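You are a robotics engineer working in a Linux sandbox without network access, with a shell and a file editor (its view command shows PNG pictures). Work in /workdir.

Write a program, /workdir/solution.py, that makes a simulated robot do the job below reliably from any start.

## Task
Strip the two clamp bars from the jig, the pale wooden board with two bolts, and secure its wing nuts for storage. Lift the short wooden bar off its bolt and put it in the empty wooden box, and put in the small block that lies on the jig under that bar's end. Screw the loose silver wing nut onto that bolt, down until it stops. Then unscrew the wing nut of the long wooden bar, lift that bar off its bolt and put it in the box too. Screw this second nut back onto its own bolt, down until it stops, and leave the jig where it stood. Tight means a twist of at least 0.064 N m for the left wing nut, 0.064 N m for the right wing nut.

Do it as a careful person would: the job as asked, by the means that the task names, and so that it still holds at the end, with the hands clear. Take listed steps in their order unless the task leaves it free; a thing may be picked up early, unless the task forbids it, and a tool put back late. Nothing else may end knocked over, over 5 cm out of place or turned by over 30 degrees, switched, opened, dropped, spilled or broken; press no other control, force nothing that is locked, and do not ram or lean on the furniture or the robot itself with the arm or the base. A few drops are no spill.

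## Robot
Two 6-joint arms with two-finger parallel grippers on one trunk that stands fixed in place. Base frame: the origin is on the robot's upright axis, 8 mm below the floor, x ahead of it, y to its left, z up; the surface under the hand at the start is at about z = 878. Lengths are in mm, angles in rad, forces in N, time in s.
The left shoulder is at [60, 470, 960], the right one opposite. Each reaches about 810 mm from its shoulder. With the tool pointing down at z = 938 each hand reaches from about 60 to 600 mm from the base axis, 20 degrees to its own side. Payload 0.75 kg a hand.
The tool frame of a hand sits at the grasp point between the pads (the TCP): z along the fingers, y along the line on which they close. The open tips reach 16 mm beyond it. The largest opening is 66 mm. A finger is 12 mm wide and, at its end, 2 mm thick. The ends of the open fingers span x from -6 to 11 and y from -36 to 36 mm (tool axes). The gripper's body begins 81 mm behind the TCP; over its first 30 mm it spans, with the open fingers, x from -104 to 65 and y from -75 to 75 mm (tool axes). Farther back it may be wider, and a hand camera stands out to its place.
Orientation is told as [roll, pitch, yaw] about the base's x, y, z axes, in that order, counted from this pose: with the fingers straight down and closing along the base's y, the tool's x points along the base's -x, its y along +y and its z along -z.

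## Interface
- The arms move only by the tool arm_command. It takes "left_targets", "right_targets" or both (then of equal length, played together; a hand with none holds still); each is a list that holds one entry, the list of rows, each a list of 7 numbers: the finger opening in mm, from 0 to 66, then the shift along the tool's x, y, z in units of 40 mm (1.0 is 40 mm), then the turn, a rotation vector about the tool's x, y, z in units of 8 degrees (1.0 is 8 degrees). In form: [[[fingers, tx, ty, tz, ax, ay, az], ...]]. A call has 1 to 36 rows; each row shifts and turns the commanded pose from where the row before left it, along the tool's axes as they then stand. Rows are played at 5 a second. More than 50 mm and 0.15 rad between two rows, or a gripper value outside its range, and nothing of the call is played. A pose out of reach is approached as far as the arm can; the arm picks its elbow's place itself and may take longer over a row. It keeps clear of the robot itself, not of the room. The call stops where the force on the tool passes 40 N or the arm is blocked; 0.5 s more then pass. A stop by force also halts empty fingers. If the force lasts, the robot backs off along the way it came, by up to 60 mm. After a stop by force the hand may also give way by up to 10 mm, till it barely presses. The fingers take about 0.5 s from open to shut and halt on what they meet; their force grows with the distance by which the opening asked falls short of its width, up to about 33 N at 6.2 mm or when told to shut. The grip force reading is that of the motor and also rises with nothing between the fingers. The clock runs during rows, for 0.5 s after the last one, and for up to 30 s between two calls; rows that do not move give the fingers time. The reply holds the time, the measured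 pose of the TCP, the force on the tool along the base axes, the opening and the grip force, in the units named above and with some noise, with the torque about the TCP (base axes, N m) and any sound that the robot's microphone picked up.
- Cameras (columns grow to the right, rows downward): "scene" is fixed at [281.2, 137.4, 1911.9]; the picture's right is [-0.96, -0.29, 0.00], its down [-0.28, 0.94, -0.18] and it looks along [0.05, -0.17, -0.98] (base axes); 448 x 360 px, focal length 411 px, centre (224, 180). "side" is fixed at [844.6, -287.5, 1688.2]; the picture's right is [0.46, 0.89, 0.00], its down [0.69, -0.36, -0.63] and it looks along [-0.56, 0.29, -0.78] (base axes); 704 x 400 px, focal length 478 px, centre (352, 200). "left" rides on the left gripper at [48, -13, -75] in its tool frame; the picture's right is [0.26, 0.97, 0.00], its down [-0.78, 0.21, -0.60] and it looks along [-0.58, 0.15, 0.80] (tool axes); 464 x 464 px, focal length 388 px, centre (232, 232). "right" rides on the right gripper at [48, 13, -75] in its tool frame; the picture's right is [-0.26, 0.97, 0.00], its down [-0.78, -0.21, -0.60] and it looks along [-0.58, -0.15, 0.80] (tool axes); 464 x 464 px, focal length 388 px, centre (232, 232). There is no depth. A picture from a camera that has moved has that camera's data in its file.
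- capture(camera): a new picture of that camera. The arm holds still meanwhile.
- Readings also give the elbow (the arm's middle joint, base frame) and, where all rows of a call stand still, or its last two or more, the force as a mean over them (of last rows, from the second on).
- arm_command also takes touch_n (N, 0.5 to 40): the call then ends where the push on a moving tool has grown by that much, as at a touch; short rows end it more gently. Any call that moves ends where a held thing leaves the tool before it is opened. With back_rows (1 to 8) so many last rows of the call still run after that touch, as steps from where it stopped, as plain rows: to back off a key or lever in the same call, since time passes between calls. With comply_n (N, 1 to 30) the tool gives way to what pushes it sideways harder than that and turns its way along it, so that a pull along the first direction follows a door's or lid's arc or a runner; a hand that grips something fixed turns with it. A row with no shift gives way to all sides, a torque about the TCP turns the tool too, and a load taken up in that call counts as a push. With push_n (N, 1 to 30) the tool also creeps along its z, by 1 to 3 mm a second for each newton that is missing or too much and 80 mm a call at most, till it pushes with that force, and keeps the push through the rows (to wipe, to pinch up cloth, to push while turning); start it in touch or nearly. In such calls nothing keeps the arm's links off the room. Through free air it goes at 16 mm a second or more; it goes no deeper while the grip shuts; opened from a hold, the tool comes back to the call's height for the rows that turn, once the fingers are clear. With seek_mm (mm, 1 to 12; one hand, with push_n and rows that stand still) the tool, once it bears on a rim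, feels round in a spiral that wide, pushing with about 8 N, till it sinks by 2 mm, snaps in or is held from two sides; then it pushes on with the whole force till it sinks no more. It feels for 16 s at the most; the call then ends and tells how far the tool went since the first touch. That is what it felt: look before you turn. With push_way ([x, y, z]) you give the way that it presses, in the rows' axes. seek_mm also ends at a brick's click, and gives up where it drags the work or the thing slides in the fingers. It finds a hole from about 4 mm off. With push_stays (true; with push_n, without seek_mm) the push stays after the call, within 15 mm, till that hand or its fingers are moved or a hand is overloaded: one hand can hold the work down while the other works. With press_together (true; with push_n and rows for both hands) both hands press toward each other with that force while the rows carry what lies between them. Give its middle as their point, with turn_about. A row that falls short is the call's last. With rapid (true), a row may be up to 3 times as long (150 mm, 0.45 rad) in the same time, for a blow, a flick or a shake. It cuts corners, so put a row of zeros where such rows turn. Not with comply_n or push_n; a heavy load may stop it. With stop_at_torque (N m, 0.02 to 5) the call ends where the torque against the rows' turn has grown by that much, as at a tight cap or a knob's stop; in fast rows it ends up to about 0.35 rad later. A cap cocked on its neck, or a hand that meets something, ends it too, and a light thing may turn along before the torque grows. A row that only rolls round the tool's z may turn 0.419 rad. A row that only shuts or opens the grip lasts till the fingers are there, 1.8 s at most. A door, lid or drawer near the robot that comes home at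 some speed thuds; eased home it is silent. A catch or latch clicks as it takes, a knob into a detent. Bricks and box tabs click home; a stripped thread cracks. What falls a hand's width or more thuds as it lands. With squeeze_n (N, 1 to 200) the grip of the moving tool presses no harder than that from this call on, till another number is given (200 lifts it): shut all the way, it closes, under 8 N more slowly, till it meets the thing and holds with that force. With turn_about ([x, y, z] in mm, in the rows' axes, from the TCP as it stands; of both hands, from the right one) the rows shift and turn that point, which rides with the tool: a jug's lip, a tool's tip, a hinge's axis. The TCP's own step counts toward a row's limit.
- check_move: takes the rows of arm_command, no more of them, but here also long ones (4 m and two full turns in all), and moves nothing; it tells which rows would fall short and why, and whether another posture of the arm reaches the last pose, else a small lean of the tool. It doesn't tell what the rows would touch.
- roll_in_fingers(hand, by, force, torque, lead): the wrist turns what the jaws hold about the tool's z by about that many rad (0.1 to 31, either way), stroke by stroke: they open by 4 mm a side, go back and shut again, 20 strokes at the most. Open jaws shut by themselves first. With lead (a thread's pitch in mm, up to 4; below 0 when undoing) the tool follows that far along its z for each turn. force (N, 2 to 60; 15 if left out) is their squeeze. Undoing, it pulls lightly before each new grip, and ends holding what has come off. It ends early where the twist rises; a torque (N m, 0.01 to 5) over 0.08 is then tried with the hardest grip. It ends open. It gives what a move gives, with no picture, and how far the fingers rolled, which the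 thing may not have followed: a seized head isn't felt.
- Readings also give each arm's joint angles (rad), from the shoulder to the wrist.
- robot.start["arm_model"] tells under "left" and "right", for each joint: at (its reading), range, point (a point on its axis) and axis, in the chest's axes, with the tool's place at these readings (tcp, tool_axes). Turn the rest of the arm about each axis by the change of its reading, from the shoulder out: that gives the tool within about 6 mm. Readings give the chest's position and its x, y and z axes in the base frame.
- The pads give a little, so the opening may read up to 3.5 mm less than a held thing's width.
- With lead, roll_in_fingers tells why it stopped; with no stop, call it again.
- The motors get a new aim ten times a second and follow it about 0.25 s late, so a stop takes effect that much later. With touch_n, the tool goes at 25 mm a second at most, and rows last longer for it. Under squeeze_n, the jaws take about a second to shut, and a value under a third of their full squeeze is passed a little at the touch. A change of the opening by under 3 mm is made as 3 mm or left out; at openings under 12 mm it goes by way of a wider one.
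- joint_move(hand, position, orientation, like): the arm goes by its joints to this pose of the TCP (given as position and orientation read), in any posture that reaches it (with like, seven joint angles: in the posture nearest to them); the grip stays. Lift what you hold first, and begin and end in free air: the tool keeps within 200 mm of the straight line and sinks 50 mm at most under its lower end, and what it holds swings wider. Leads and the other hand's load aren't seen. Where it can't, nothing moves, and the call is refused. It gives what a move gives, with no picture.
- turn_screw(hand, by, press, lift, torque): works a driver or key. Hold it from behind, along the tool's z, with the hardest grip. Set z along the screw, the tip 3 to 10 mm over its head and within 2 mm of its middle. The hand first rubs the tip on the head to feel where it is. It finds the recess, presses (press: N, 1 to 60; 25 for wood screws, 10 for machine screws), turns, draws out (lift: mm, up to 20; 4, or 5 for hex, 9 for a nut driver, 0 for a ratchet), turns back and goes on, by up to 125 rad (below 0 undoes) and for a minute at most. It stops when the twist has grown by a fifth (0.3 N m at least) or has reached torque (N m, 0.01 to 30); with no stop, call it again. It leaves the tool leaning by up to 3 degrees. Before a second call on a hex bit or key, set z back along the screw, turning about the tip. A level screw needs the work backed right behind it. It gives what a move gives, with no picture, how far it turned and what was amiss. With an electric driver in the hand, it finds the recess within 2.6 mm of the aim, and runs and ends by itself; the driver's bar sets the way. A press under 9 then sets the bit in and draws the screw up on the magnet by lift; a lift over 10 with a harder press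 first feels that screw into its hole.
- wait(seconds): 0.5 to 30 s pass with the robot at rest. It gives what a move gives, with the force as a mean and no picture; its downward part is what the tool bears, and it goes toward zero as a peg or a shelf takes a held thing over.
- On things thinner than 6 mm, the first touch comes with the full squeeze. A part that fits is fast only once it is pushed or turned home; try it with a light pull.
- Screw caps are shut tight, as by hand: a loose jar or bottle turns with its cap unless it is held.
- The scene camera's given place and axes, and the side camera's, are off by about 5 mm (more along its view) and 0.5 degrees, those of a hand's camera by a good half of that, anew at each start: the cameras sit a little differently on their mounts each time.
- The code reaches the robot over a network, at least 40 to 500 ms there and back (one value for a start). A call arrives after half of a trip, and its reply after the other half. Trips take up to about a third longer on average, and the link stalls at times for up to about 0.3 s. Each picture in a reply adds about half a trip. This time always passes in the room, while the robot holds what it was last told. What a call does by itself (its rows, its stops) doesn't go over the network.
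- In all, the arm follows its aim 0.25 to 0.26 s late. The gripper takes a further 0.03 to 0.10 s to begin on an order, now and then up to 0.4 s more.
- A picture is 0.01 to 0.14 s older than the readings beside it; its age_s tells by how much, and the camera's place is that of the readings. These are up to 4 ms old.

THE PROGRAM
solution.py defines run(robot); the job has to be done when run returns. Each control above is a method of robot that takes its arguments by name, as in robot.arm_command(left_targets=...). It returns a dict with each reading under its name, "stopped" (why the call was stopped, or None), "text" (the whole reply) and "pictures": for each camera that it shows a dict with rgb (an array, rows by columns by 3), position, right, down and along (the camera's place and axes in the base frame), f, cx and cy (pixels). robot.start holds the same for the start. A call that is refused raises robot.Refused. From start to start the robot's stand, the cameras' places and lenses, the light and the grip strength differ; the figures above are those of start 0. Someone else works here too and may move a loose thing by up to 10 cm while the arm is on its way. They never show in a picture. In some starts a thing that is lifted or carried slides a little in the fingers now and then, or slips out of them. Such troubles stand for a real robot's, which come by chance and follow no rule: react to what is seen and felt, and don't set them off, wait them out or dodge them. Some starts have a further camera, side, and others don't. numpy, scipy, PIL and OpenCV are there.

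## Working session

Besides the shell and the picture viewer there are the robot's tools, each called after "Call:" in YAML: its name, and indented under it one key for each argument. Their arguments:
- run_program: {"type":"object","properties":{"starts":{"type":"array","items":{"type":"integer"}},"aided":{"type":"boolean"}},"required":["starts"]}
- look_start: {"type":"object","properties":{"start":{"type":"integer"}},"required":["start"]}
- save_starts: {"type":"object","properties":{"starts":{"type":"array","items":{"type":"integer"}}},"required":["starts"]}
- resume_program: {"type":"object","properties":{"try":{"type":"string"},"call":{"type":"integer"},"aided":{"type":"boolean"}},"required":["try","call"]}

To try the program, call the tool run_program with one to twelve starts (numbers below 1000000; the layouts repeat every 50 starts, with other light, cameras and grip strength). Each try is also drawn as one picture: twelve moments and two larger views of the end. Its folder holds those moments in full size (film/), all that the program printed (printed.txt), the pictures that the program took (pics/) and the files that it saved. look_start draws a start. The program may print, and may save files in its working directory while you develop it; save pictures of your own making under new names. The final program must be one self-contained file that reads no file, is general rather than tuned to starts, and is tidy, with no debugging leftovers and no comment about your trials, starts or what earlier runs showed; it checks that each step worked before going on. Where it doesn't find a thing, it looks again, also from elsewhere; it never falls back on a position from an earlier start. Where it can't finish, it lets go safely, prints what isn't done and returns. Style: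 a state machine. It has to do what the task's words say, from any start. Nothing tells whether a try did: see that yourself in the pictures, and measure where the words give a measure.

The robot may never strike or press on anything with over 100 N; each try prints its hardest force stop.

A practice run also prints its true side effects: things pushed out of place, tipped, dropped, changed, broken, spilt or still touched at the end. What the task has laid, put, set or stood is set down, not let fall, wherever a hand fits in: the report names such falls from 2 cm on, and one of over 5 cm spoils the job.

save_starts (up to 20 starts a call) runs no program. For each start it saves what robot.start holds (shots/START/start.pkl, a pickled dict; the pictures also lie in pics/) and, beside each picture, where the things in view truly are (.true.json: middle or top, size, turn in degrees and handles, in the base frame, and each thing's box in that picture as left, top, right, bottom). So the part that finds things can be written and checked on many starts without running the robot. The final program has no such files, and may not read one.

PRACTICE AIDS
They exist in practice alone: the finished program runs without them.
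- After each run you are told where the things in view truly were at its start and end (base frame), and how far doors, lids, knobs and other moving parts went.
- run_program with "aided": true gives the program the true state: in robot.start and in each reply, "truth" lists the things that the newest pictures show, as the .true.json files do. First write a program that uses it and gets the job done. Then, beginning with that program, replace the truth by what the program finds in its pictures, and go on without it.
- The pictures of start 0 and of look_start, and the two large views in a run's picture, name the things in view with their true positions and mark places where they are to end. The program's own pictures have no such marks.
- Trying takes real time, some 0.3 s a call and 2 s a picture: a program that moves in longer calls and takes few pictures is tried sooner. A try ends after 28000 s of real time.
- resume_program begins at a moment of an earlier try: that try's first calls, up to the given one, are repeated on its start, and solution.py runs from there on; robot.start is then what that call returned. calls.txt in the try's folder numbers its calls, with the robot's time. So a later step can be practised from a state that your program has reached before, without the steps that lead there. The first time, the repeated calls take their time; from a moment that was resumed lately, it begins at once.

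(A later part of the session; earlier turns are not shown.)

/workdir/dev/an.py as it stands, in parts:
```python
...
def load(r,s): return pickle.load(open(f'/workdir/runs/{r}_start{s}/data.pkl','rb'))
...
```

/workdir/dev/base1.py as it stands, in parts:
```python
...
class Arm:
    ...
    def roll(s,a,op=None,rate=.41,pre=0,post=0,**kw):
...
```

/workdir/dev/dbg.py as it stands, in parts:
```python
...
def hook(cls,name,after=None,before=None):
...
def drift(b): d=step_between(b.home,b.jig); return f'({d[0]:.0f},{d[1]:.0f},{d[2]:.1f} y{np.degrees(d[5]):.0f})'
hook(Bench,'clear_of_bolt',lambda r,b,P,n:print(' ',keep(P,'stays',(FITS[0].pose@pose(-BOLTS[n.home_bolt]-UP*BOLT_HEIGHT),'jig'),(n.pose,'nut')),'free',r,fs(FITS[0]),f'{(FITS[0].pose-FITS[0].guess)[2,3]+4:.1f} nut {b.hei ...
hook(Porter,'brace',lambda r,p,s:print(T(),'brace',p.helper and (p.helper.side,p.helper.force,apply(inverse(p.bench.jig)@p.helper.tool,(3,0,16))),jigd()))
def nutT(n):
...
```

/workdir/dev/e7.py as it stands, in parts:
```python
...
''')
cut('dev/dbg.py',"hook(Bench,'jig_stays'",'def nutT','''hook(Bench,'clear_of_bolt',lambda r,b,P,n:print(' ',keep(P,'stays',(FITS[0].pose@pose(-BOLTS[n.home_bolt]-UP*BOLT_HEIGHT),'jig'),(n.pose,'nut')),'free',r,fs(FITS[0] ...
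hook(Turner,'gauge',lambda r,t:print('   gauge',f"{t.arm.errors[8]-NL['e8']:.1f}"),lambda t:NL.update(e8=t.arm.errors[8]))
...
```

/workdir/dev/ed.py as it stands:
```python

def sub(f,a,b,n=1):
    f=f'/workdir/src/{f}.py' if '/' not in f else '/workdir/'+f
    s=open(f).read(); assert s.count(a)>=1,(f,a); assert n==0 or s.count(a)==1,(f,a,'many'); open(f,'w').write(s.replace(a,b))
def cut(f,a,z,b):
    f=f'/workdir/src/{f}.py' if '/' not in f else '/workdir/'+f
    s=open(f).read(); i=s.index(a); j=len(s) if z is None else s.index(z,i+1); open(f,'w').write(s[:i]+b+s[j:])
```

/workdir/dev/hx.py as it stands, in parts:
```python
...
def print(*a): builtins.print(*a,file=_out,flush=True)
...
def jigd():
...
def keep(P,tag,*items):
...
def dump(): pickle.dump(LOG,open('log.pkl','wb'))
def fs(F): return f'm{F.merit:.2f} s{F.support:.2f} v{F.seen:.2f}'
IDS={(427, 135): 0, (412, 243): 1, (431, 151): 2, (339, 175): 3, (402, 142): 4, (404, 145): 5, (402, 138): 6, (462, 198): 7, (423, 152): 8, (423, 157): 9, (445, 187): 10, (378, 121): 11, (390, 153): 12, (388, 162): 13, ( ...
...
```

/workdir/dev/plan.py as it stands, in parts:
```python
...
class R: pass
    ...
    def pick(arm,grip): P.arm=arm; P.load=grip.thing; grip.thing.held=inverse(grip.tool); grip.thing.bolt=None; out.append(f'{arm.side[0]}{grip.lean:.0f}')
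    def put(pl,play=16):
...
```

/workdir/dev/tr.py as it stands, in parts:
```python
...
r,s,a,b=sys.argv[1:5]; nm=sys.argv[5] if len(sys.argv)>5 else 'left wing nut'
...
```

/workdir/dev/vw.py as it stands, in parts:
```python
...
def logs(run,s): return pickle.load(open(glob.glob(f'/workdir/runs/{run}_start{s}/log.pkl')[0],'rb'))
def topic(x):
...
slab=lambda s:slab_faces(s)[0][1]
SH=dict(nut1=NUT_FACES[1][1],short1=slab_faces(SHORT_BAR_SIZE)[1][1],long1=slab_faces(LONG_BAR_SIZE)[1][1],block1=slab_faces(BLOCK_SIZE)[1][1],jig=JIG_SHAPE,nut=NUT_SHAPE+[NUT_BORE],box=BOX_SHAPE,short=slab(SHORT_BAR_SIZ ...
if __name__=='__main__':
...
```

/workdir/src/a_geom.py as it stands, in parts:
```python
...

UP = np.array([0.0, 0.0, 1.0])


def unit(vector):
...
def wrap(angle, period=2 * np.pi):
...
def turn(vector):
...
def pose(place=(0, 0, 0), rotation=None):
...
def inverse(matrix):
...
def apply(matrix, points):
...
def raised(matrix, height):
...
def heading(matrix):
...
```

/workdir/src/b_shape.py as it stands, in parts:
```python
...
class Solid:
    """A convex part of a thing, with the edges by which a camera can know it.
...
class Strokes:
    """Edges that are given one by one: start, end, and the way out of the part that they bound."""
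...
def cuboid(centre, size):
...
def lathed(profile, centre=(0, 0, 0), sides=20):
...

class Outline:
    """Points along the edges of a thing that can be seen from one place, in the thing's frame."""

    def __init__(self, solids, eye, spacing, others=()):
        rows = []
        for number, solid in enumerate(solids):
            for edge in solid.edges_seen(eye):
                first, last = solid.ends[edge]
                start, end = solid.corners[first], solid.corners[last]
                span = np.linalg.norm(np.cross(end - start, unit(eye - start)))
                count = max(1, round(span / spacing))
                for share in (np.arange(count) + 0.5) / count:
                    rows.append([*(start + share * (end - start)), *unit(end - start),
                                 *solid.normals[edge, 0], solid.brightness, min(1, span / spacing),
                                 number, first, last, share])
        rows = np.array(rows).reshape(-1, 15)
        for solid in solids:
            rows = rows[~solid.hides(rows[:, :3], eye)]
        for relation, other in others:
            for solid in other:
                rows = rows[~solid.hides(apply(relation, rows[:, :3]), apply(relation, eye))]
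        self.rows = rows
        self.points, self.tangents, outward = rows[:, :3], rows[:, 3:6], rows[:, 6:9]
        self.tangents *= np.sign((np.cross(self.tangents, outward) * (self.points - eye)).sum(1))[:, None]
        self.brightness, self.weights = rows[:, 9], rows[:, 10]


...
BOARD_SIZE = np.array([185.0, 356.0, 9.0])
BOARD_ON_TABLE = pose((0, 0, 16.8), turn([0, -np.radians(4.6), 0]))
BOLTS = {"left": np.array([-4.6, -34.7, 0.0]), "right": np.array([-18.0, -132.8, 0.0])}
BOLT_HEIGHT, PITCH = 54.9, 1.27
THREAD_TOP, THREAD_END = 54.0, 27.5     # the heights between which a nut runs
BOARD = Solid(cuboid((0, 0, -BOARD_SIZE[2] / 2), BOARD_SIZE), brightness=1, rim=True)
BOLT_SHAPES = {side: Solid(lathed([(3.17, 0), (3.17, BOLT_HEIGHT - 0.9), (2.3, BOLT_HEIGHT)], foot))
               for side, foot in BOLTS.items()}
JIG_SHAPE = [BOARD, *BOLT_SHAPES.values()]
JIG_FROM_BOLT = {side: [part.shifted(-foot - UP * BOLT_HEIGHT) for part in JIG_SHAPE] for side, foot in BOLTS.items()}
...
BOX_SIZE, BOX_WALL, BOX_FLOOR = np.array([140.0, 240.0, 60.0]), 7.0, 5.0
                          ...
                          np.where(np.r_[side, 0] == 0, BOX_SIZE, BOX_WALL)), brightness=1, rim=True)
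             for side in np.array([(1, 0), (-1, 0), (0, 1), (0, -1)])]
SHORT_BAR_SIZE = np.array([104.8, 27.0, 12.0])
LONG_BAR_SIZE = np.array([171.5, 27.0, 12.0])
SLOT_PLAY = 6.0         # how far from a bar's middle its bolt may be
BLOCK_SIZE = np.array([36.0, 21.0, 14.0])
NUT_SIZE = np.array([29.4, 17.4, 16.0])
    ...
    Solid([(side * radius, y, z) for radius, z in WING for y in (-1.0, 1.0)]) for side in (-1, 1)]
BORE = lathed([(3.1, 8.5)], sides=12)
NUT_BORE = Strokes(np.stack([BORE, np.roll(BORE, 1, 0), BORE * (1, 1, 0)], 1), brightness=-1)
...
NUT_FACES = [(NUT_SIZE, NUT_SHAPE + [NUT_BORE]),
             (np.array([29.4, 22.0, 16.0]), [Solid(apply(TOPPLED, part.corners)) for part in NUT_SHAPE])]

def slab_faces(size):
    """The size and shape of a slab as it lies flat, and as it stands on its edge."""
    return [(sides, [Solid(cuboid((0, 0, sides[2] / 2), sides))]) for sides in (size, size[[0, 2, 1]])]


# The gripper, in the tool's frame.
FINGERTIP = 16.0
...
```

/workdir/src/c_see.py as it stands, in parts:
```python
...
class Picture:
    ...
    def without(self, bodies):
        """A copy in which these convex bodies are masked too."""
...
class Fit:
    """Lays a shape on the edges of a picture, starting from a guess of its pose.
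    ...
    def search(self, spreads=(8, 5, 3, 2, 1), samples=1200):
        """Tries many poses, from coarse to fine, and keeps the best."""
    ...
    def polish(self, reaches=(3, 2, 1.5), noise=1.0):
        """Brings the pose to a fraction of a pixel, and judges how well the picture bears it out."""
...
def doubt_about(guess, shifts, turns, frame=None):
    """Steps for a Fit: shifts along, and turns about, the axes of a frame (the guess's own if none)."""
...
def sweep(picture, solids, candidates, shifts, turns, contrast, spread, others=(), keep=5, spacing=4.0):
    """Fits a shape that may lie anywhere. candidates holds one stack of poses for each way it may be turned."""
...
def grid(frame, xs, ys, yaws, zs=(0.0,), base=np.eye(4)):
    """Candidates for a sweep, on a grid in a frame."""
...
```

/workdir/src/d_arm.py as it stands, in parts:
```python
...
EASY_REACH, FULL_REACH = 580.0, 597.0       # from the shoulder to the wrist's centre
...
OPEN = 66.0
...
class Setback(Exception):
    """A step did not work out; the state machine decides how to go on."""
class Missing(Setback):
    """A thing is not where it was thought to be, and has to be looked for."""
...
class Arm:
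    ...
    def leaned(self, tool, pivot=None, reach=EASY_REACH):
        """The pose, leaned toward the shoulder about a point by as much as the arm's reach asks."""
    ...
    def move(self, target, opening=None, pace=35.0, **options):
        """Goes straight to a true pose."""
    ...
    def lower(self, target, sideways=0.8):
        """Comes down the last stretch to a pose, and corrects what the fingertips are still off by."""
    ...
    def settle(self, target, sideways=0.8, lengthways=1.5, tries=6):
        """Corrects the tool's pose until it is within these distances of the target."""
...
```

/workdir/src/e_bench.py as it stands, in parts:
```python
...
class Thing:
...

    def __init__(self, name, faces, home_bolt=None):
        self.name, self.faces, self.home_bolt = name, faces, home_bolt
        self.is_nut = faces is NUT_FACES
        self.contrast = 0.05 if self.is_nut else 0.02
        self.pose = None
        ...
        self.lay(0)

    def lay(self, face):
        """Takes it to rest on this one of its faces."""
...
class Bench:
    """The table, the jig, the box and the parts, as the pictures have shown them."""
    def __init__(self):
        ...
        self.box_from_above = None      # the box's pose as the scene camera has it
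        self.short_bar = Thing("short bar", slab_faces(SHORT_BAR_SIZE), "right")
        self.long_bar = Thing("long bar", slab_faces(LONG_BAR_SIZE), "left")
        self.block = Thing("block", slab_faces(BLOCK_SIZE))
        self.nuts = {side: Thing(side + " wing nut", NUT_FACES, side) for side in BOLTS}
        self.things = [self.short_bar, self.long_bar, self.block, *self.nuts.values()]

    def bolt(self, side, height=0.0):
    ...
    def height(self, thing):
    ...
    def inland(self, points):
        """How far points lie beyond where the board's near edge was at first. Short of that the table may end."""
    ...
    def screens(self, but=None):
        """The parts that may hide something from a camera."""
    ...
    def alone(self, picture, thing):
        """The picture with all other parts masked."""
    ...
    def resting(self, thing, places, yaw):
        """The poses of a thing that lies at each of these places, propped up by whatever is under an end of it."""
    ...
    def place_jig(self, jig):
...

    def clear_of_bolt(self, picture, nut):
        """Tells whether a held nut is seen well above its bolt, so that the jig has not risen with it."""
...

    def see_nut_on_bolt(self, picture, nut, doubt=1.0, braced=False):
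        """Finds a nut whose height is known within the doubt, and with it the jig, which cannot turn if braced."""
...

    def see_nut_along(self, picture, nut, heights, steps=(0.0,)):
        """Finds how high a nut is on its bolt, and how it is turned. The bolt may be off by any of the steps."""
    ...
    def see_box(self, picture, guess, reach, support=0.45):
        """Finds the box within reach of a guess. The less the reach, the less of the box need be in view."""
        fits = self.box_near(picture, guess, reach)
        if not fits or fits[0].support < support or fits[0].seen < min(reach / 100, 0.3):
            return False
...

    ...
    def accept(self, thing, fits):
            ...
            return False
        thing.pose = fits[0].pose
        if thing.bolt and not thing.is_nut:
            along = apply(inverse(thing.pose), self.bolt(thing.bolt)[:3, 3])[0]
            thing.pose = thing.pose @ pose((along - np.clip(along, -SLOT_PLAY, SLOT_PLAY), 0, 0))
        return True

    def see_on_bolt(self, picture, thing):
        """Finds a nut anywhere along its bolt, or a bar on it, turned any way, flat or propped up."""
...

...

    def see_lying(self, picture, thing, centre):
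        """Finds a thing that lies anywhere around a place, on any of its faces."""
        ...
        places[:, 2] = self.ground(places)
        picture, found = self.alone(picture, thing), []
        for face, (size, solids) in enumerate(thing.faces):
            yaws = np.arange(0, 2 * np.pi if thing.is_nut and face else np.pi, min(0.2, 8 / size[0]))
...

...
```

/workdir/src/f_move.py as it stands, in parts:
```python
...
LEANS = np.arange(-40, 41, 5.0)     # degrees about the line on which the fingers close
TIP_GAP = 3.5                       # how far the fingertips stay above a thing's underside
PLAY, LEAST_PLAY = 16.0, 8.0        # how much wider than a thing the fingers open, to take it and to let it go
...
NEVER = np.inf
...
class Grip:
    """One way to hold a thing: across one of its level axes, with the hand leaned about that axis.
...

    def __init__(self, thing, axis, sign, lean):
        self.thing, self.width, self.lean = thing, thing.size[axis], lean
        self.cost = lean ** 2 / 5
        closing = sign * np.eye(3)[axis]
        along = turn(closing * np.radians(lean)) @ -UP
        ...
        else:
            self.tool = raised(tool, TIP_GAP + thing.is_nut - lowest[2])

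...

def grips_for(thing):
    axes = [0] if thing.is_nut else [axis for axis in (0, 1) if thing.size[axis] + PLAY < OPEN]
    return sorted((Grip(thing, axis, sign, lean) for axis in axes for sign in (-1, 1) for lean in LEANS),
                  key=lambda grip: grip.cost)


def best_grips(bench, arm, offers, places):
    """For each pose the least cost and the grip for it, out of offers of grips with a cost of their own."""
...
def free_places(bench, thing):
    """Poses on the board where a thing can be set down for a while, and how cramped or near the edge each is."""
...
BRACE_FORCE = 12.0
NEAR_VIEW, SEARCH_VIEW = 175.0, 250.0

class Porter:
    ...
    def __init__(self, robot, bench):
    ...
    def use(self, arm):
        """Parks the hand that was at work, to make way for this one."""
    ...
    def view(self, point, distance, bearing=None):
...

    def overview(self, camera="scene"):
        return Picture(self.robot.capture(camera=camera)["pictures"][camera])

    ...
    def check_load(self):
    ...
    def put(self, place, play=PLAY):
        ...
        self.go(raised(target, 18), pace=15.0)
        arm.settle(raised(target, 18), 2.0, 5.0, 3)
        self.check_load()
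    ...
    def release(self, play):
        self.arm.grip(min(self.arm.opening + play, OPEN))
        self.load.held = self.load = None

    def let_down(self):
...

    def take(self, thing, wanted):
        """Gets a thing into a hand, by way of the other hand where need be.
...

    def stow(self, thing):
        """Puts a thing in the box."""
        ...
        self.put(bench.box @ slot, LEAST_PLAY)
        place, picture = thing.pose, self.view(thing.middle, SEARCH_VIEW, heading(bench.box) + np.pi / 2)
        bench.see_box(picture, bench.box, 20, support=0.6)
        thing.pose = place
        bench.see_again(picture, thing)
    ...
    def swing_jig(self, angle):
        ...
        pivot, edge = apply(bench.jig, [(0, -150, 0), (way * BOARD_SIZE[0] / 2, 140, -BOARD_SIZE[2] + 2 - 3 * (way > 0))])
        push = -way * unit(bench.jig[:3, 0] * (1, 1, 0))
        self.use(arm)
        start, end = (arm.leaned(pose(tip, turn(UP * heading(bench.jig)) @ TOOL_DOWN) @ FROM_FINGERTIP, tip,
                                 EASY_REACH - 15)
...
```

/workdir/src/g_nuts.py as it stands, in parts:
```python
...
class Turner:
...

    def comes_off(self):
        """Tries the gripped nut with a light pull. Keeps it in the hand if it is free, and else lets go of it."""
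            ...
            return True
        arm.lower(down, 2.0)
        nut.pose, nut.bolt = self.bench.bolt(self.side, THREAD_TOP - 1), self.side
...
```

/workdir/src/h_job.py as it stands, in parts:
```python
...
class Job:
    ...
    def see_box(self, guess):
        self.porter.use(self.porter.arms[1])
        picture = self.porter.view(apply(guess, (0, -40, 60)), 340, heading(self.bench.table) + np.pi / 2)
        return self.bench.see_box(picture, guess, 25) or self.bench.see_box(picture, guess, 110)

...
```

```bash
cd /workdir/dev && cat > _e.py <<'EOF'
from ed import *
cut('b_shape','SLOT_PLAY','BLOCK_SIZE =','''SHORT_BAR_HOLE, LONG_BAR_HOLE = 2.3, 4.6        # how far along its x a bar's hole is from its middle
''')
cut('b_shape','BORE = lathed','TOPPLED','''NUT_BORE = bore(3.1, (0, 0, 8.5))
''')
sub('b_shape','class Outline:','''def bore(radius, centre):
    ring = lathed([(radius, 0)], sides=12)
    return Strokes(np.stack([ring + centre, np.roll(ring, 1, 0) + centre, ring], 1), brightness=-1)


class Outline:''')
cut('b_shape','def slab_faces','# The gripper','''def slab_faces(size, hole=None):
    """The size and shape of a slab as it lies flat, and as it stands on its edge. Its hole counts threefold."""
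    faces = [(sides, [Solid(cuboid((0, 0, sides[2] / 2), sides))]) for sides in (size, size[[0, 2, 1]])]
    if hole:
        faces[0][1].extend([bore(3.7, (hole, 0, size[2]))] * 3)
    return faces


''')
sub('e_bench','''    def __init__(self, name, faces, home_bolt=None):
        self.name, self.faces, self.home_bolt = name, faces, home_bolt
        self.is_nut = faces is NUT_FACES
''','''    def __init__(self, name, size, home_bolt=None, hole=None):
        self.name, self.home_bolt, self.hole = name, home_bolt, hole
        self.is_nut = size is NUT_SIZE
        self.faces = NUT_FACES if self.is_nut else slab_faces(size, hole)
''')
sub('e_bench','slab_faces(SHORT_BAR_SIZE), "right")','SHORT_BAR_SIZE, "right", SHORT_BAR_HOLE)')
sub('e_bench','slab_faces(LONG_BAR_SIZE), "left")','LONG_BAR_SIZE, "left", LONG_BAR_HOLE)')
sub('e_bench','slab_faces(BLOCK_SIZE))','BLOCK_SIZE)')
sub('e_bench','" wing nut", NUT_FACES, side)','" wing nut", NUT_SIZE, side)')
sub('e_bench','''        if thing.bolt and not thing.is_nut:
            along = apply(inverse(thing.pose), self.bolt(thing.bolt)[:3, 3])[0]
            thing.pose = thing.pose @ pose((along - np.clip(along, -SLOT_PLAY, SLOT_PLAY), 0, 0))
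''','')
cut('e_bench','    def see_on_bolt','    def see_lying','''    def see_bar_along(self, picture, bar, yaws, heights):
        """Finds a bar that has its bolt through its hole."""
        foot = self.bolt(bar.bolt)
        candidates = grid(foot, [0], [0], yaws, heights, base=pose((-bar.hole, 0, 0)))
        fits = sweep(self.alone(picture, bar), bar.solids, candidates, (0.6, 1.0, 2), (0.04, 0.06, 0.02),
                     bar.contrast, 3, [(self.jig, JIG_SHAPE[1:])], keep=6)
        return self.accept(bar, [fit for fit in fits
                                 if np.hypot(*apply(inverse(foot) @ fit.pose, (bar.hole, 0, 6))[:2]) < 5])

    def see_on_bolt(self, picture, thing):
        """Finds a nut anywhere along its bolt, or a bar on it, turned any way, flat or propped up."""
        thing.bolt = thing.home_bolt
        thing.lay(0)
        if thing.is_nut:
            heights = np.arange(THREAD_END - 4, THREAD_TOP + 2, 1.0)
            found = any(self.see_nut_along(picture, thing, heights, steps) for steps in ([0], np.arange(-5, 5.1, 1.0)))
        else:
            found = self.see_bar_along(picture, thing, np.arange(0, 2 * np.pi, 0.03), [0, 5, 10, 15])
        if not found:
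            thing.bolt = None
        return found

    def see_again(self, picture, thing, reach=10):
        """Finds a thing close to where it was last seen."""
        steps = np.arange(-reach, reach + 0.1, 2.0)
        candidates = grid(pose(thing.pose[:3, 3]), steps, steps, np.arange(-0.2, 0.21, 0.04),
                          base=pose(rotation=thing.pose[:3, :3]))
        return self.accept(thing, sweep(self.alone(picture, thing), thing.solids, candidates, (1.5, 1.5, 1.0),
                                        (0.015, 0.015, 0.03), thing.contrast, 3, [(self.jig, JIG_SHAPE[1:])], keep=3, spacing=3))

''')
EOF
python _e.py; rm _e.py
cat > hb.py <<'EOF'
from plan import *
from vw import logs,topic
def jigT(T):
    Q=T['small parts jig']; y=wrap(np.radians(Q['yaw']+90),np.pi); R=turn(UP*y)@BOARD_ON_TABLE[:3,:3]; return pose(np.array(Q['centre'])-R@[0,0,18.],R)
def truthpose(x,name,h):
    W=x['items'][0][0]@inverse(jigT(x['truth'])); return apply(W,x['truth'][name]['centre'])
if __name__=='__main__':
  rs=[]
  for run,s in [('030',k) for k in(101,104,109,112,115,123,135,140,148,46)]:
    L=logs(run,s)
    for i,x in enumerate(L):
        if x['tag'].startswith('see_again') and len(x['items'])>1 and x['items'][1][1] in('short','long'):
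            T,k=x['items'][1]; J=x['items'][0][0]; l=apply(inverse(J),T[:3,3])
            if min(np.hypot(*(l-b)[:2]) for b in BOLTS.values())<20: continue
            P=topic(x); size=SHORT_BAR_SIZE if k=='short' else LONG_BAR_SIZE
            best=max(((F.merit,r,F) for r in(3.1,3.4,3.7,4.0,4.3) for F in [Fit(P,[bore(r,(0,0,12))],T,doubt_about(T,(4,1,.01),(1e-4,)*3),.02,spacing=1).search((5,3,2,1),300).polish()]),key=lambda e:e[0])
            d=apply(inverse(T),best[2].pose[:3,3]); rs.append(f'{k[0]}{best[1]}:{d[0]:.1f},{d[1]:.1f}:{best[0]:.1f}')
  print(*sorted(rs))
EOF
python hb.py
```

```text
l3.4:-0.5,-4.7:0.5 l3.4:-3.5,0.0:0.8 l3.4:-3.6,-0.0:0.8 l3.4:-4.0,0.2:0.8 l3.4:0.8,0.2:0.7 l3.7:-0.3,0.3:0.8 l3.7:-2.6,-0.1:0.8 l3.7:-2.9,-0.0:0.8 l3.7:-3.2,0.2:0.8 l3.7:-3.5,-0.1:0.8 l3.7:-3.7,0.0:0.7 l3.7:-3.8,-0.1:0.8 l3.7:-3.8,-0.2:0.7 l3.7:-3.8,-0.3:0.8 l3.7:-3.8,0.1:0.8 l3.7:-3.9,-0.1:0.8 l3.7:-3.9,-0.1:0.8 l3.7:-4.1,-0.1:0.8 l3.7:-4.5,-0.2:0.8 l3.7:-7.3,-0.5:0.8 l3.7:-7.4,-0.6:0.8 l3.7:-8.8,0.1:0.7 l4.0:-2.6,0.2:0.8 l4.0:-3.1,-0.0:0.8 l4.0:-3.5,-0.1:0.8 l4.0:-3.5,-0.2:0.8 l4.0:-3.5,-0.3:0.8 l4.0:-3.9,-0.1:0.8 l4.0:-4.2,-0.1:0.8 l4.0:-4.2,-0.2:0.7 l4.0:-5.1,-0.1:0.7 l4.0:1.4,0.0:0.8 l4.0:16.6,0.4:0.8 l4.3:-9.4,1.5:0.7 s3.4:2.1,0.3:0.8 s3.4:2.4,-0.2:0.8 s3.4:2.4,0.1:0.8 s3.4:2.6,-0.0:0.7 s3.4:2.6,0.1:0.8 s3.4:7.1,0.9:0.2 s3.7:2.2,-0.0:0.8 s3.7:2.2,-0.1:0.8 s3.7:2.2,-0.2:0.8 s3.7:2.3,-0.1:0.7 s3.7:2.4,-0.0:0.7 s3.7:2.5,-0.0:0.8 s3.7:2.5,-0.0:0.8 s3.7:2.5,0.0:0.8 s3.7:2.6,-0.0:0.8 s3.7:2.7,-0.1:0.8 s3.7:3.0,0.1:0.8 s4.0:-14.1,-1.3:0.3 s4.0:1.8,-0.1:0.7 s4.0:2.1,-0.1:0.8 s4.0:2.3,-0.2:0.8 s4.0:2.4,-0.1:0.8 s4.0:2.5,-0.1:0.8 s4.0:2.6,0.1:0.8 s4.0:2.7,-0.0:0.8 s4.0:2.7,0.0:0.8 s4.0:2.8,0.1:0.7 s4.0:3.0,-0.0:0.8 s4.0:3.7,-0.1:0.8 s4.3:3.1,1.0:0.3
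```

```bash
cd /workdir/dev && sed -i 's/= 2.3, 4.6 /= 2.4, 3.8 /' ../src/b_shape.py && cat > hb2.py <<'EOF'
from hb import *
for run,s in [('030',k) for k in(101,104,109,112,115,123,135,140,148,46,3,11)]+[('029',k) for k in (2,7,15,23)]+[('028',k) for k in (0,20,30,35)]:
    L=logs(run,s); x=L[5]; b=Bench(); b.home=b.jig=x['items'][0][0]; b.table=b.jig@inverse(BOARD_ON_TABLE); P=topic(x); out=[]
    _sw=sweep; R=[]
    import plan
    def sw(*a,**k): r=_sw(*a,**k); R.append(r); return r
    plan.sweep=sw
    t0=time.time()
    for th in b.long_bar,b.short_bar:
        r=b.see_on_bolt(P,th); out.append(f"{r and round(np.degrees(heading(inverse(b.jig)@th.pose)))} "+'/'.join(f'{F.merit:.2f}' for F in R[-1][:2])+f' s{R[-1][0].support:.2f}')
    for x in L[7:]:
        if x['tag'].startswith('see_again') and x['items'][1][1]=='long':
            b.place_jig(x['items'][0][0]); b.short_bar.pose=None; i=L.index(x) if 0 else [k for k,y in enumerate(L) if y is x][0]
            for y,reach in zip(L[i:i+2],(10,4)):
                r=b.see_again(topic(y),b.long_bar,reach); out.append(f"{r} {(apply(inverse(b.jig),b.long_bar.middle)-(-7.7,-32.5,6)).round().astype(int)}")
            break
    plan.sweep=_sw
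    print(s,*out,f'{time.time()-t0:.0f}s',sep=' | ')
EOF
python hb2.py
```

```text
101 | 145 0.60/0.59 s0.85 | 149 0.54/0.54 s0.85 | True [ 16 -10  -5] | True [11 -6 -2] | 3s
104 | -36 0.52/0.52 s0.80 | 148 0.49/0.48 s0.76 | True [ 0  2 -2] | True [ 2  0 -4] | 3s
109 | -36 0.50/0.50 s0.81 | 149 0.50/0.50 s0.75 | True [ 0  0 -1] | True [-1  0 -4] | 3s
112 | 146 0.54/0.53 s0.71 | 149 0.62/0.62 s0.92 | True [ 7 -5 -3] | True [ 5 -4 -1] | 3s
115 | 145 0.44/0.44 s0.77 | 149 0.57/0.57 s0.78 | True [ 6 -4 -3] | True [ 7 -3 -2] | 3s
123 | 145 0.51/0.51 s0.81 | 149 0.60/0.59 s0.90 | True [ 6 -3 -2] | True [ 3 -3  0] | 3s
135 | 144 0.52/0.50 s0.86 | 149 0.59/0.59 s0.78 | True [ 8 -3 -5] | True [ 7 -4 -3] | 3s
140 | -36 0.57/0.55 s0.88 | 149 0.57/0.57 s0.88 | True [ 3  0 -5] | True [ 1  0 -4] | 3s
148 | -36 0.53/0.53 s0.87 | 149 0.56/0.56 s0.87 | True [ 2  0 -3] | True [ 3 -1 -3] | 3s
46 | -36 0.51/0.48 s0.82 | 149 0.55/0.55 s0.87 | 2s
3 | -36 0.46/0.46 s0.70 | 149 0.53/0.53 s0.81 | 2s
11 | 146 0.50/0.48 s0.66 | 149 0.54/0.54 s0.85 | 2s
2 | 146 0.55/0.53 s0.67 | 149 0.54/0.53 s0.82 | True [ 5 -4 -1] | True [ 5 -3  0] | 3s
7 | -36 0.54/0.54 s0.84 | 149 0.49/0.49 s0.88 | True [ 1  2 -2] | True [-2  2  1] | 3s
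15 | 145 0.52/0.49 s0.74 | 149 0.62/0.62 s0.75 | True [ 6 -3 -3] | True [ 7 -3 -4] | 3s
23 | 145 0.57/0.53 s0.83 | 149 0.57/0.57 s0.83 | 2s
0 | 145 0.58/0.55 s0.85 | 149 0.48/0.48 s0.73 | True [ 6 -3 -4] | True [ 7 -4 -2] | 3s
20 | 145 0.51/0.50 s0.75 | 149 0.58/0.58 s0.90 | True [ 8 -6 -2] | True [ 7 -5  0] | 3s
30 | -36 0.53/0.49 s0.84 | 149 0.54/0.54 s0.84 | True [ 0  1 -3] | True [ 0  1 -2] | 3s
35 | 145 0.50/0.49 s0.78 | 149 0.57/0.57 s0.84 | 2s
```

```bash
cd /workdir/dev && cat > _e.py <<'EOF'
from ed import *
cut('b_shape','SHORT_BAR_HOLE','BLOCK_SIZE =','')
cut('b_shape','def slab_faces','# The gripper','''def slab_faces(size, drilled=False):
    """The size and shape of a slab as it lies flat, and as it stands on its edge. A hole counts threefold."""
    faces = [(sides, [Solid(cuboid((0, 0, sides[2] / 2), sides))]) for sides in (size, size[[0, 2, 1]])]
    if drilled:
        faces[0][1].extend([bore(3.75, UP * size[2])] * 3)
    return faces


''')
sub('e_bench','''    def __init__(self, name, size, home_bolt=None, hole=None):
        self.name, self.home_bolt, self.hole = name, home_bolt, hole
        self.is_nut = size is NUT_SIZE
        self.faces = NUT_FACES if self.is_nut else slab_faces(size, hole)
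''','''    def __init__(self, name, faces, home_bolt=None):
        self.name, self.faces, self.home_bolt = name, faces, home_bolt
        self.is_nut = faces is NUT_FACES
''')
sub('e_bench','SHORT_BAR_SIZE, "right", SHORT_BAR_HOLE)','slab_faces(SHORT_BAR_SIZE, drilled=True), "right")')
sub('e_bench','LONG_BAR_SIZE, "left", LONG_BAR_HOLE)','slab_faces(LONG_BAR_SIZE, drilled=True), "left")')
sub('e_bench','"block", BLOCK_SIZE)','"block", slab_faces(BLOCK_SIZE))')
sub('e_bench','" wing nut", NUT_SIZE, side)','" wing nut", NUT_FACES, side)')
sub('e_bench','''        thing.pose = fits[0].pose
        return True
''','''        thing.pose = fits[0].pose
        if thing.bolt and not thing.is_nut:
            along = apply(inverse(thing.pose), self.bolt(thing.bolt, self.height(thing))[:3, 3])[0]
            thing.pose = thing.pose @ pose((along - np.clip(along, -2, 2), 0, 0))
        return True
''')
cut('e_bench','    def see_bar_along','    def see_again','''    def see_on_bolt(self, picture, thing):
        """Finds a nut anywhere along its bolt, or a bar on it, turned any way, flat or propped up."""
        thing.bolt, foot = thing.home_bolt, self.bolt(thing.home_bolt)
        thing.lay(0)
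        if thing.is_nut:
            heights = np.arange(THREAD_END - 4, THREAD_TOP + 2, 1.0)
            found = any(self.see_nut_along(picture, thing, heights, steps) for steps in ([0], np.arange(-5, 5.1, 1.0)))
        else:
            candidates = grid(foot, [0], [0], np.arange(0, np.pi, 0.03), [0, 5, 10, 15])
            fits = sweep(self.alone(picture, thing), thing.solids, candidates, (2, 0.6, 2), (0.04, 0.06, 0.02),
                         thing.contrast, 3, [(self.jig, JIG_SHAPE[1:])])
            found = self.accept(thing, [fit for fit in fits if fit.support > 0.55
                                        and abs(apply(inverse(fit.pose), foot[:3, 3])[1]) < 5])
        if not found:
            thing.bolt = None
        return found

''')
sub('b_shape','BOLT_SHAPES = {','''BOARD_EDGES = [cuboid(np.r_[side * BOARD_SIZE[:2], -BOARD_SIZE[2]] / 2, np.where(np.r_[side, 0] == 0, BOARD_SIZE, 4))
               for side in SIDES]
BOLT_SHAPES = {''')
sub('b_shape','for side in np.array([(1, 0), (-1, 0), (0, 1), (0, -1)])]','for side in SIDES]')
sub('a_geom','''UP = np.array([0.0, 0.0, 1.0])
''','''UP = np.array([0.0, 0.0, 1.0])
SIDES = np.array([(1, 0), (-1, 0), (0, 1), (0, -1)])
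''')
sub('e_bench','''        picture, found = self.alone(picture, thing), []
''','''        picture, found = self.alone(picture, thing).without(apply(self.jig, BOARD_EDGES)), []
''')
EOF
python _e.py; rm _e.py; sed -i 's/(-7.7,-32.5,6)/(-4.6,-34.7,6)/' hb2.py; python hb2.py
```

```text
101 | 144 0.57/0.52 s0.86 | 149 0.51/0.49 s0.83 | True [ 1  0 -2] | True [ 1  0 -2] | 2s
104 | 146 0.53/0.53 s0.66 | 149 0.45/0.44 s0.68 | True [-1  0  7] | True [ 1 -5  8] | 2s
109 | 145 0.51/0.48 s0.79 | 149 0.48/0.45 s0.75 | True [ 0  0 -2] | True [-1  0 -3] | 2s
112 | 145 0.52/0.51 s0.70 | 150 0.59/0.58 s0.88 | True [-1  1 -1] | True [-2  0 -1] | 2s
115 | 146 0.45/0.45 s0.64 | 149 0.54/0.53 s0.71 | True [-2  0  8] | True [ 2 -2  7] | 2s
123 | 144 0.51/0.50 s0.85 | 149 0.56/0.55 s0.80 | True [-1  2 -2] | True [-2  1  0] | 2s
135 | 144 0.52/0.52 s0.84 | 149 0.57/0.56 s0.77 | True [ 0  3 -3] | True [ 1  0 -3] | 2s
140 | 144 0.59/0.59 s0.87 | 149 0.54/0.54 s0.87 | True [ 2  0 -5] | True [ 1  0 -4] | 2s
148 | 144 0.52/0.51 s0.60 | 150 0.55/0.53 s0.87 | True [ 1  1 -3] | True [ 2 -1 -3] | 2s
46 | 144 0.52/0.50 s0.83 | 150 0.51/0.51 s0.83 | 1s
3 | 144 0.45/0.45 s0.66 | 150 0.50/0.49 s0.76 | 1s
11 | 145 0.49/0.45 s0.72 | 149 0.51/0.50 s0.81 | 1s
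2 | 144 0.55/0.52 s0.80 | 149 0.52/0.52 s0.80 | True [ 0  1 -2] | True [ 1  1 -3] | 2s
7 | 145 0.56/0.53 s0.83 | 149 0.45/0.45 s0.83 | True [ 1  3 -2] | True [-1  2  1] | 2s
15 | 145 0.51/0.48 s0.55 | 149 0.59/0.58 s0.68 | True [-1  0  7] | True [-3 -2  7] | 2s
23 | 147 0.52/0.52 s0.61 | 149 0.53/0.53 s0.79 | 1s
0 | 145 0.59/0.56 s0.73 | 149 0.45/0.44 s0.67 | True [-1  2  0] | True [ 1  0 -1] | 2s
20 | 144 0.51/0.51 s0.81 | 150 0.55/0.55 s0.85 | True [0 0 0] | True [1 0 0] | 2s
30 | 144 0.53/0.50 s0.84 | 149 0.52/0.52 s0.84 | True [ 0  2 -2] | True [ 0  1 -2] | 2s
35 | 144 0.50/0.50 s0.78 | 149 0.54/0.54 s0.80 | 1s
```

```bash
cd /workdir/dev && cat > _e.py <<'EOF'
from ed import *
cut('e_bench','    def see_on_bolt','    def see_again','''    def see_bar_along(self, picture, bar, heights):
        """Finds a bar with its bolt through its hole, turned any way. Unless it lies on the board it may be cocked."""
        foot, cocked = self.bolt(bar.bolt), 1.0 if max(heights) > 0 else 0.2
        fits = sweep(self.alone(picture, bar), bar.solids, grid(foot, [0], [0], np.arange(0, np.pi, 0.03), heights),
                     (2, 1, 2 * cocked), (0.04 * cocked, 0.06 * cocked, 0.02), bar.contrast, 3, [(self.jig, JIG_SHAPE[1:])])
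        return self.accept(bar, [fit for fit in fits
                                 if fit.support > 0.55 and abs(apply(inverse(fit.pose), foot[:3, 3])[1]) < 5])

    def see_on_bolt(self, picture, thing):
        """Finds a nut or a bar on its bolt, first where it would rest and then anywhere along it."""
        thing.bolt = thing.home_bolt
        thing.lay(0)
        if thing.is_nut:
            heights = np.arange(THREAD_END - 4, THREAD_TOP + 2, 1.0)
            found = any(self.see_nut_along(picture, thing, heights, steps) for steps in ([0], np.arange(-5, 5.1, 1.0)))
        else:
            tops = BLOCK_SIZE[2] * (thing is self.short_bar), BOLT_HEIGHT - thing.size[2]
            found = any(self.see_bar_along(picture, thing, np.arange(0, top + 2, 5.0)) for top in tops)
        if not found:
            thing.bolt = None
        return found

''')
sub('f_move','''        self.arm.grip(min(self.arm.opening + play, OPEN))
        self.load.held = self.load = None
''','''        thing = self.load
        self.arm.grip(min(self.arm.opening + play, OPEN))
        thing.held = self.load = None
        thing.pose = self.bench.resting(thing, thing.pose[None, :3, 3], heading(thing.pose))[0]
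''')
sub('f_move','arm.settle(raised(target, 18), 2.0, 5.0, 3)','arm.settle(raised(target, 18), 2.0, 15.0, 2)')
# sideways confirm
cut('e_bench','    def clear_of_bolt','    def see_nut_on_bolt','''    def fit_bolt(self, picture, side, top, shifts):
        """Fits the jig, which may hang from a nut, near a guess of where the top of a bolt is."""
        return Fit(picture, JIG_FROM_BOLT[side], top, doubt_about(top, shifts, (0.02, 0.02, 0.03)), 0.05,
                   self.screens()).search().polish()

''')
cut('g_nuts','    def comes_off','        arm.lower(down, 2.0)','''    def tug(self, target):
        """Moves the gripped nut a little, and takes a picture."""
        arm = self.arm
        for _ in range(2):
            if np.linalg.norm((arm.tool - target)[:3, 3]) > 5:
                arm.move(arm.leaned(target, reach=FULL_REACH), pace=5.0)
        self.nut.pose = arm.tool @ self.nut.held
        return self.picture()

    def leaves_bolt(self):
        """Lifts the gripped nut and moves it aside. Tells whether the bolt is seen to stay behind."""
        arm, bench, top = self.arm, self.bench, self.bench.bolt(self.side, BOLT_HEIGHT)
        bolt = bench.fit_bolt(self.tug(pose(top[:3, 2] * 17) @ arm.tool), self.side, raised(top, 4), (2, 2, 6))
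        rise, lifted = max((bolt.pose - top)[2, 3], 0), arm.tool
        if bolt.support < 0.45 or rise > 5 or self.height - rise < THREAD_TOP + 6:
            return False
        picture = self.tug(lifted @ pose((-9, -6 * arm.mirror, -2)))
        stayed, followed = (bench.fit_bolt(picture, self.side, guess, (0.7, 0.7, 2))
                            for guess in (bolt.pose, arm.tool @ inverse(lifted) @ bolt.pose))
        if followed.merit > stayed.merit:
            arm.move(lifted, pace=5.0)
        return stayed.merit >= followed.merit

    def comes_off(self):
        """Tries the gripped nut with a light pull. Keeps it in the hand if it is free, and else lets go of it."""
        arm, nut, down = self.arm, self.nut, self.arm.tool
        if self.leaves_bolt():
            self.porter.load, nut.bolt = nut, None
            self.porter.check_load()
            return True
''')
L=[l for l in open('/workdir/dev/dbg.py') if "'clear_of_bolt'" in l][0]
sub('dev/dbg.py',L,'''FB=[]
hook(Bench,'fit_bolt',lambda r,b,P,s,*a:FB.append(f"{keep(P,'stays',(r.pose@pose(-BOLTS[s]-UP*BOLT_HEIGHT),'jig'),(b.nuts[s].pose,'nut'))} m{r.merit:.3f} s{r.support:.2f} {(r.pose-b.bolt(s,BOLT_HEIGHT))[2,3]:.1f}"))
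hook(Turner,'leaves_bolt',lambda r,t:print('  free',r,*FB,f'nut {t.height:.1f}',nutT(t.nut),jigd()),lambda t:FB.clear())
''')
# after-release view
sub('f_move','''        place, picture = thing.pose, self.view(thing.middle, SEARCH_VIEW, heading(bench.box) + np.pi / 2)
        bench.see_box(picture, bench.box, 20, support=0.6)
''','''        place, picture = thing.pose, self.view_box(bench.box)
        bench.see_box(picture, bench.box, 20, support=0.6)
''')
sub('f_move','''    def overview(self''','''    def view_box(self, box):
        self.use(self.arms[1])
        return self.view(apply(box, (0, -40, BOX_SIZE[2])), BOX_VIEW, heading(self.bench.table) + np.pi / 2)

    def overview(self''')
sub('f_move','NEAR_VIEW, SEARCH_VIEW = 175.0, 250.0','NEAR_VIEW, SEARCH_VIEW, BOX_VIEW = 175.0, 250.0, 330.0      # how far the camera is from what it looks at')
sub('h_job','''        self.porter.use(self.porter.arms[1])
        picture = self.porter.view(apply(guess, (0, -40, 60)), 340, heading(self.bench.table) + np.pi / 2)
''','''        picture = self.porter.view_box(guess)
''')
sub('e_bench','''Finds the box within reach of a guess. The less the reach, the less of the box need be in view."""''','''Finds the box within reach of a guess."""''')
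sub('e_bench','fits[0].seen < min(reach / 100, 0.3)','fits[0].seen < 0.3')
# off-centre grips
sub('f_move','''    def __init__(self, thing, axis, sign, lean):
        self.thing, self.width, self.lean = thing, thing.size[axis], lean
        self.cost = lean ** 2 / 5
''','''    def __init__(self, thing, axis, sign, lean, offset=0.0):
        self.thing, self.width, self.lean = thing, thing.size[axis], lean
        self.cost = lean ** 2 / 5 + offset ** 2
''')
sub('f_move','''            self.tool = raised(tool, TIP_GAP + thing.is_nut - lowest[2])''','''            self.tool = pose((offset, 0, TIP_GAP + thing.is_nut - lowest[2])) @ tool''')
sub('f_move','''def grips_for(thing):
    axes = [0] if thing.is_nut else [axis for axis in (0, 1) if thing.size[axis] + PLAY < OPEN]
    return sorted((Grip(thing, axis, sign, lean) for axis in axes for sign in (-1, 1) for lean in LEANS),
                  key=lambda grip: grip.cost)
''','''def grips_for(thing, offsets):
    axes = [0] if thing.is_nut else [axis for axis in (0, 1) if thing.size[axis] + PLAY < OPEN]
    return sorted((Grip(thing, axis, sign, lean, offset) for axis in axes for sign in (-1, 1) for lean in LEANS
                   for offset in offsets if abs(offset) < thing.size[0] / 2.5), key=lambda grip: grip.cost)
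''')
cut('f_move','    def take(self','    def stow(self','''    def plan(self, thing, wanted, grips):
        """The cost, the arm and the grip for taking a thing, and where to set it down for a new grip, if need be."""
        bench, rise = self.bench, 60.0 if thing.bolt else 20.0
        here = {arm: {grip: grip.costs(bench, arm, thing.pose[None], rise)[0] for grip in grips} for arm in self.arms}
        there = {arm: {grip: wanted(arm, grip) if not grip.offset else NEVER for grip in grips} for arm in self.arms}
        plans = [(here[arm][grip] + there[arm][grip], arm, grip, None) for arm in self.arms for grip in grips]
        if min(plan[0] for plan in plans) > 300:
            places, cramped = free_places(bench, thing)
            onward = np.min([best_grips(bench, arm, there[arm], places)[0] for arm in self.arms], axis=0)
            onward += cramped + 300 + np.linalg.norm(places[:, :3, 3] - thing.middle, axis=1) / 50
            places, onward = places[onward < NEVER], onward[onward < NEVER]
            for arm in self.arms if len(places) else []:
                costs, chosen = best_grips(bench, arm, here[arm], places)
                best = np.argmin(costs + onward)
                plans.append((costs[best] + onward[best], arm, chosen[best], places[best]))
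        return min(plans, key=lambda plan: plan[0])

    def take(self, thing, wanted):
        """Gets a thing into a hand, by way of the other hand where need be.

        wanted(arm, grip) tells the cost of going on with that grip.
        """
        for _ in range(3):
            for offsets in [0], [0, -20, 20, -40, 40]:
                cost, arm, grip, place = self.plan(thing, wanted, grips_for(thing, offsets))
                if cost < NEVER:
                    break
            else:
                raise Missing(thing, f"no hand can get hold of the {thing.name}")
            self.pick(arm, grip)
            if place is None:
                return grip
            self.put(place)
        raise Setback(f"the {thing.name} does not come within reach")

''')
sub('f_move','self.thing, self.width, self.lean = thing, thing.size[axis], lean','self.thing, self.width, self.lean, self.offset = thing, thing.size[axis], lean, offset')
# swing
sub('f_move','''        push = -way * unit(bench.jig[:3, 0] * (1, 1, 0))
''','''        push = -way * unit(bench.jig[:3, 0] * (1, 1, 0))
        edge[2] += 3 * (bench.inland(edge) < -15)
''')
EOF
python _e.py; rm _e.py; python hb2.py | cut -c1-100;  (echo 15 20 7 0 | xargs -P 2 -n 1 python plan.py 2>&1 | sort -n | cut -c1-170); python tr.py 030 115 1434 1440 | cut -c1-100;python tr.py 030 115 1458 1461 | cut -c1-100
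```

```text
101 | 144 0.51/0.50 s0.78 | 149 0.50/0.49 s0.82 | True [ 0  0 -1] | True [-1  1 -1] | 2s
104 | 144 0.48/0.45 s0.62 | 149 0.44/0.44 s0.66 | True [-2  1 -1] | True [-1  1 -2] | 2s
109 | 144 0.43/0.42 s0.62 | 149 0.48/0.47 s0.74 | True [-2  1  0] | True [-1  0 -3] | 2s
112 | 144 0.48/0.48 s0.78 | 150 0.59/0.58 s0.89 | True [-2  1 -1] | True [-1  0 -1] | 2s
115 | 144 0.45/0.45 s0.80 | 149 0.54/0.53 s0.71 | True [-1  1 -1] | True [ 0  2 -1] | 2s
123 | 144 0.50/0.47 s0.81 | 149 0.56/0.55 s0.81 | True [-1  2  0] | True [-2  1  0] | 2s
135 | 144 0.44/0.42 s0.72 | 149 0.57/0.57 s0.75 | True [-2  1  0] | True [-2  1  0] | 2s
140 | 144 0.51/0.51 s0.84 | 149 0.54/0.54 s0.85 | True [-1  0 -1] | True [-2  0 -1] | 2s
148 | 144 0.48/0.48 s0.81 | 149 0.54/0.53 s0.84 | True [-2  1 -1] | True [-1  0  0] | 2s
46 | 144 0.48/0.48 s0.71 | 149 0.51/0.51 s0.84 | 1s
3 | 144 0.44/0.42 s0.68 | 149 0.49/0.49 s0.77 | 1s
11 | 144 0.45/0.43 s0.67 | 149 0.51/0.50 s0.82 | 1s
2 | 144 0.50/0.50 s0.66 | 150 0.52/0.50 s0.82 | True [-2  1 -1] | True [ 0  1 -2] | 2s
7 | 144 0.44/0.44 s0.71 | 149 0.45/0.45 s0.85 | True [-1  2  2] | True [-2  0  4] | 2s
15 | 144 0.42/0.42 s0.66 | 149 0.59/0.58 s0.66 | True [-2  1 -1] | True [-2  1  0] | 2s
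23 | 144 0.51/0.50 s0.78 | 149 0.53/0.53 s0.80 | 1s
0 | 144 0.49/0.49 s0.58 | 149 0.45/0.43 s0.69 | True [-1  1  0] | True [-1  1  0] | 2s
20 | 144 0.49/0.47 s0.79 | 149 0.55/0.55 s0.88 | True [ 0  0 -1] | True [1 0 0] | 2s
30 | 144 0.48/0.45 s0.75 | 149 0.52/0.51 s0.85 | True [-1  1 -2] | True [-1  1 -1] | 2s
35 | 144 0.39/0.39 s0.61 | 149 0.55/0.55 s0.70 | 1s
0 | l-10 (-56,-102,15) r15 [7 17] | r-10 [10 17] | r0 (-59,-143,105) l0 | (36,65,60) l0 (-53,-75,-90) r-15 [3 7] | l0
7 | l-5 (-67,-140,60) r-15 [6 17] | l-5 (-71,-143,135) r-15 [6 14] | l-5 (12,78,60) l0 | (24,65,75) l5 (-64,-149,-120) r-15 [3 8] | l0
15 | r-35 [3 11] | r0 [10 17] | r0 | (36,65,60) l-5 (-43,-75,-165) r-40 [6 7] | l0
20 | l-5 (-67,-140,60) r-25 [6 17] | l-10 (-59,-143,60) r-25 [2 8] | l10 (24,78,-105) l0 | (24,65,75) l5 (-64,-149,-120) r-25 [6 7] | l0
1434 go/move dz114 r-46 o66 p409,177,929.3 s-1.0 q20.85 f-1 J-5,9,0 y19 t5 N550,46,926 t5
1435 bring_/swing_/grip dz0 r0 o0 p409,177,929.3 s-1.0 q20.82 f-5 J-5,9,0 y19 t5 N550,46,926 t5
1436 settle/move dz31 r0 o0 p411,178,916.6 s-1.0 q21.77 f6 J-5,9,0 y19 t5 N550,46,926 t5
1437 lower/move dz17 r0 o0 p410,179,899.1 s0.8 q22.94 f5 J-5,9,0 y19 t5 N550,46,926 t5
1438 swing_/lower/ease dz-5 r-0 o0 p410,179,898.8 s1.0 q22.91 f1 J-5,9,0 y19 t5 N550,46,926 t5
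1439 swing_/move dz-1 r-0 o0 p414,180,897.2 s0.0 q24.90 f4 J-5,9,0 y19 t5 N550,46,926 t5
1440 swing_/move dz-17 r0 o0 p406,176,905.5 s0.0 q23.34 f-4 J-5,9,0 y19 t5 N550,46,926 t5
stretch [472]
1458 settle/move dz33 r-0 o0 p409,178,915.2 s-1.0 q21.43 f6 J-5,9,0 y19 t5 N550,46,926 t5
1459 lower/move dz14 r-0 o0 p410,177,901.0 s1.0 q22.74 f6 J-5,9,0 y19 t5 N550,46,926 t5
1460 swing_/lower/ease dz-5 r-0 o0 p409,178,901.3 s1.0 q22.73 f0 J-5,9,0 y19 t5 N550,46,926 t5
1461 swing_/move dz3 r-0 o0 p492,207,899.6 s0.4 q32.05 f-2 J37,11,0 y6 t5 N584,48,926 t5
stretch [513]
```

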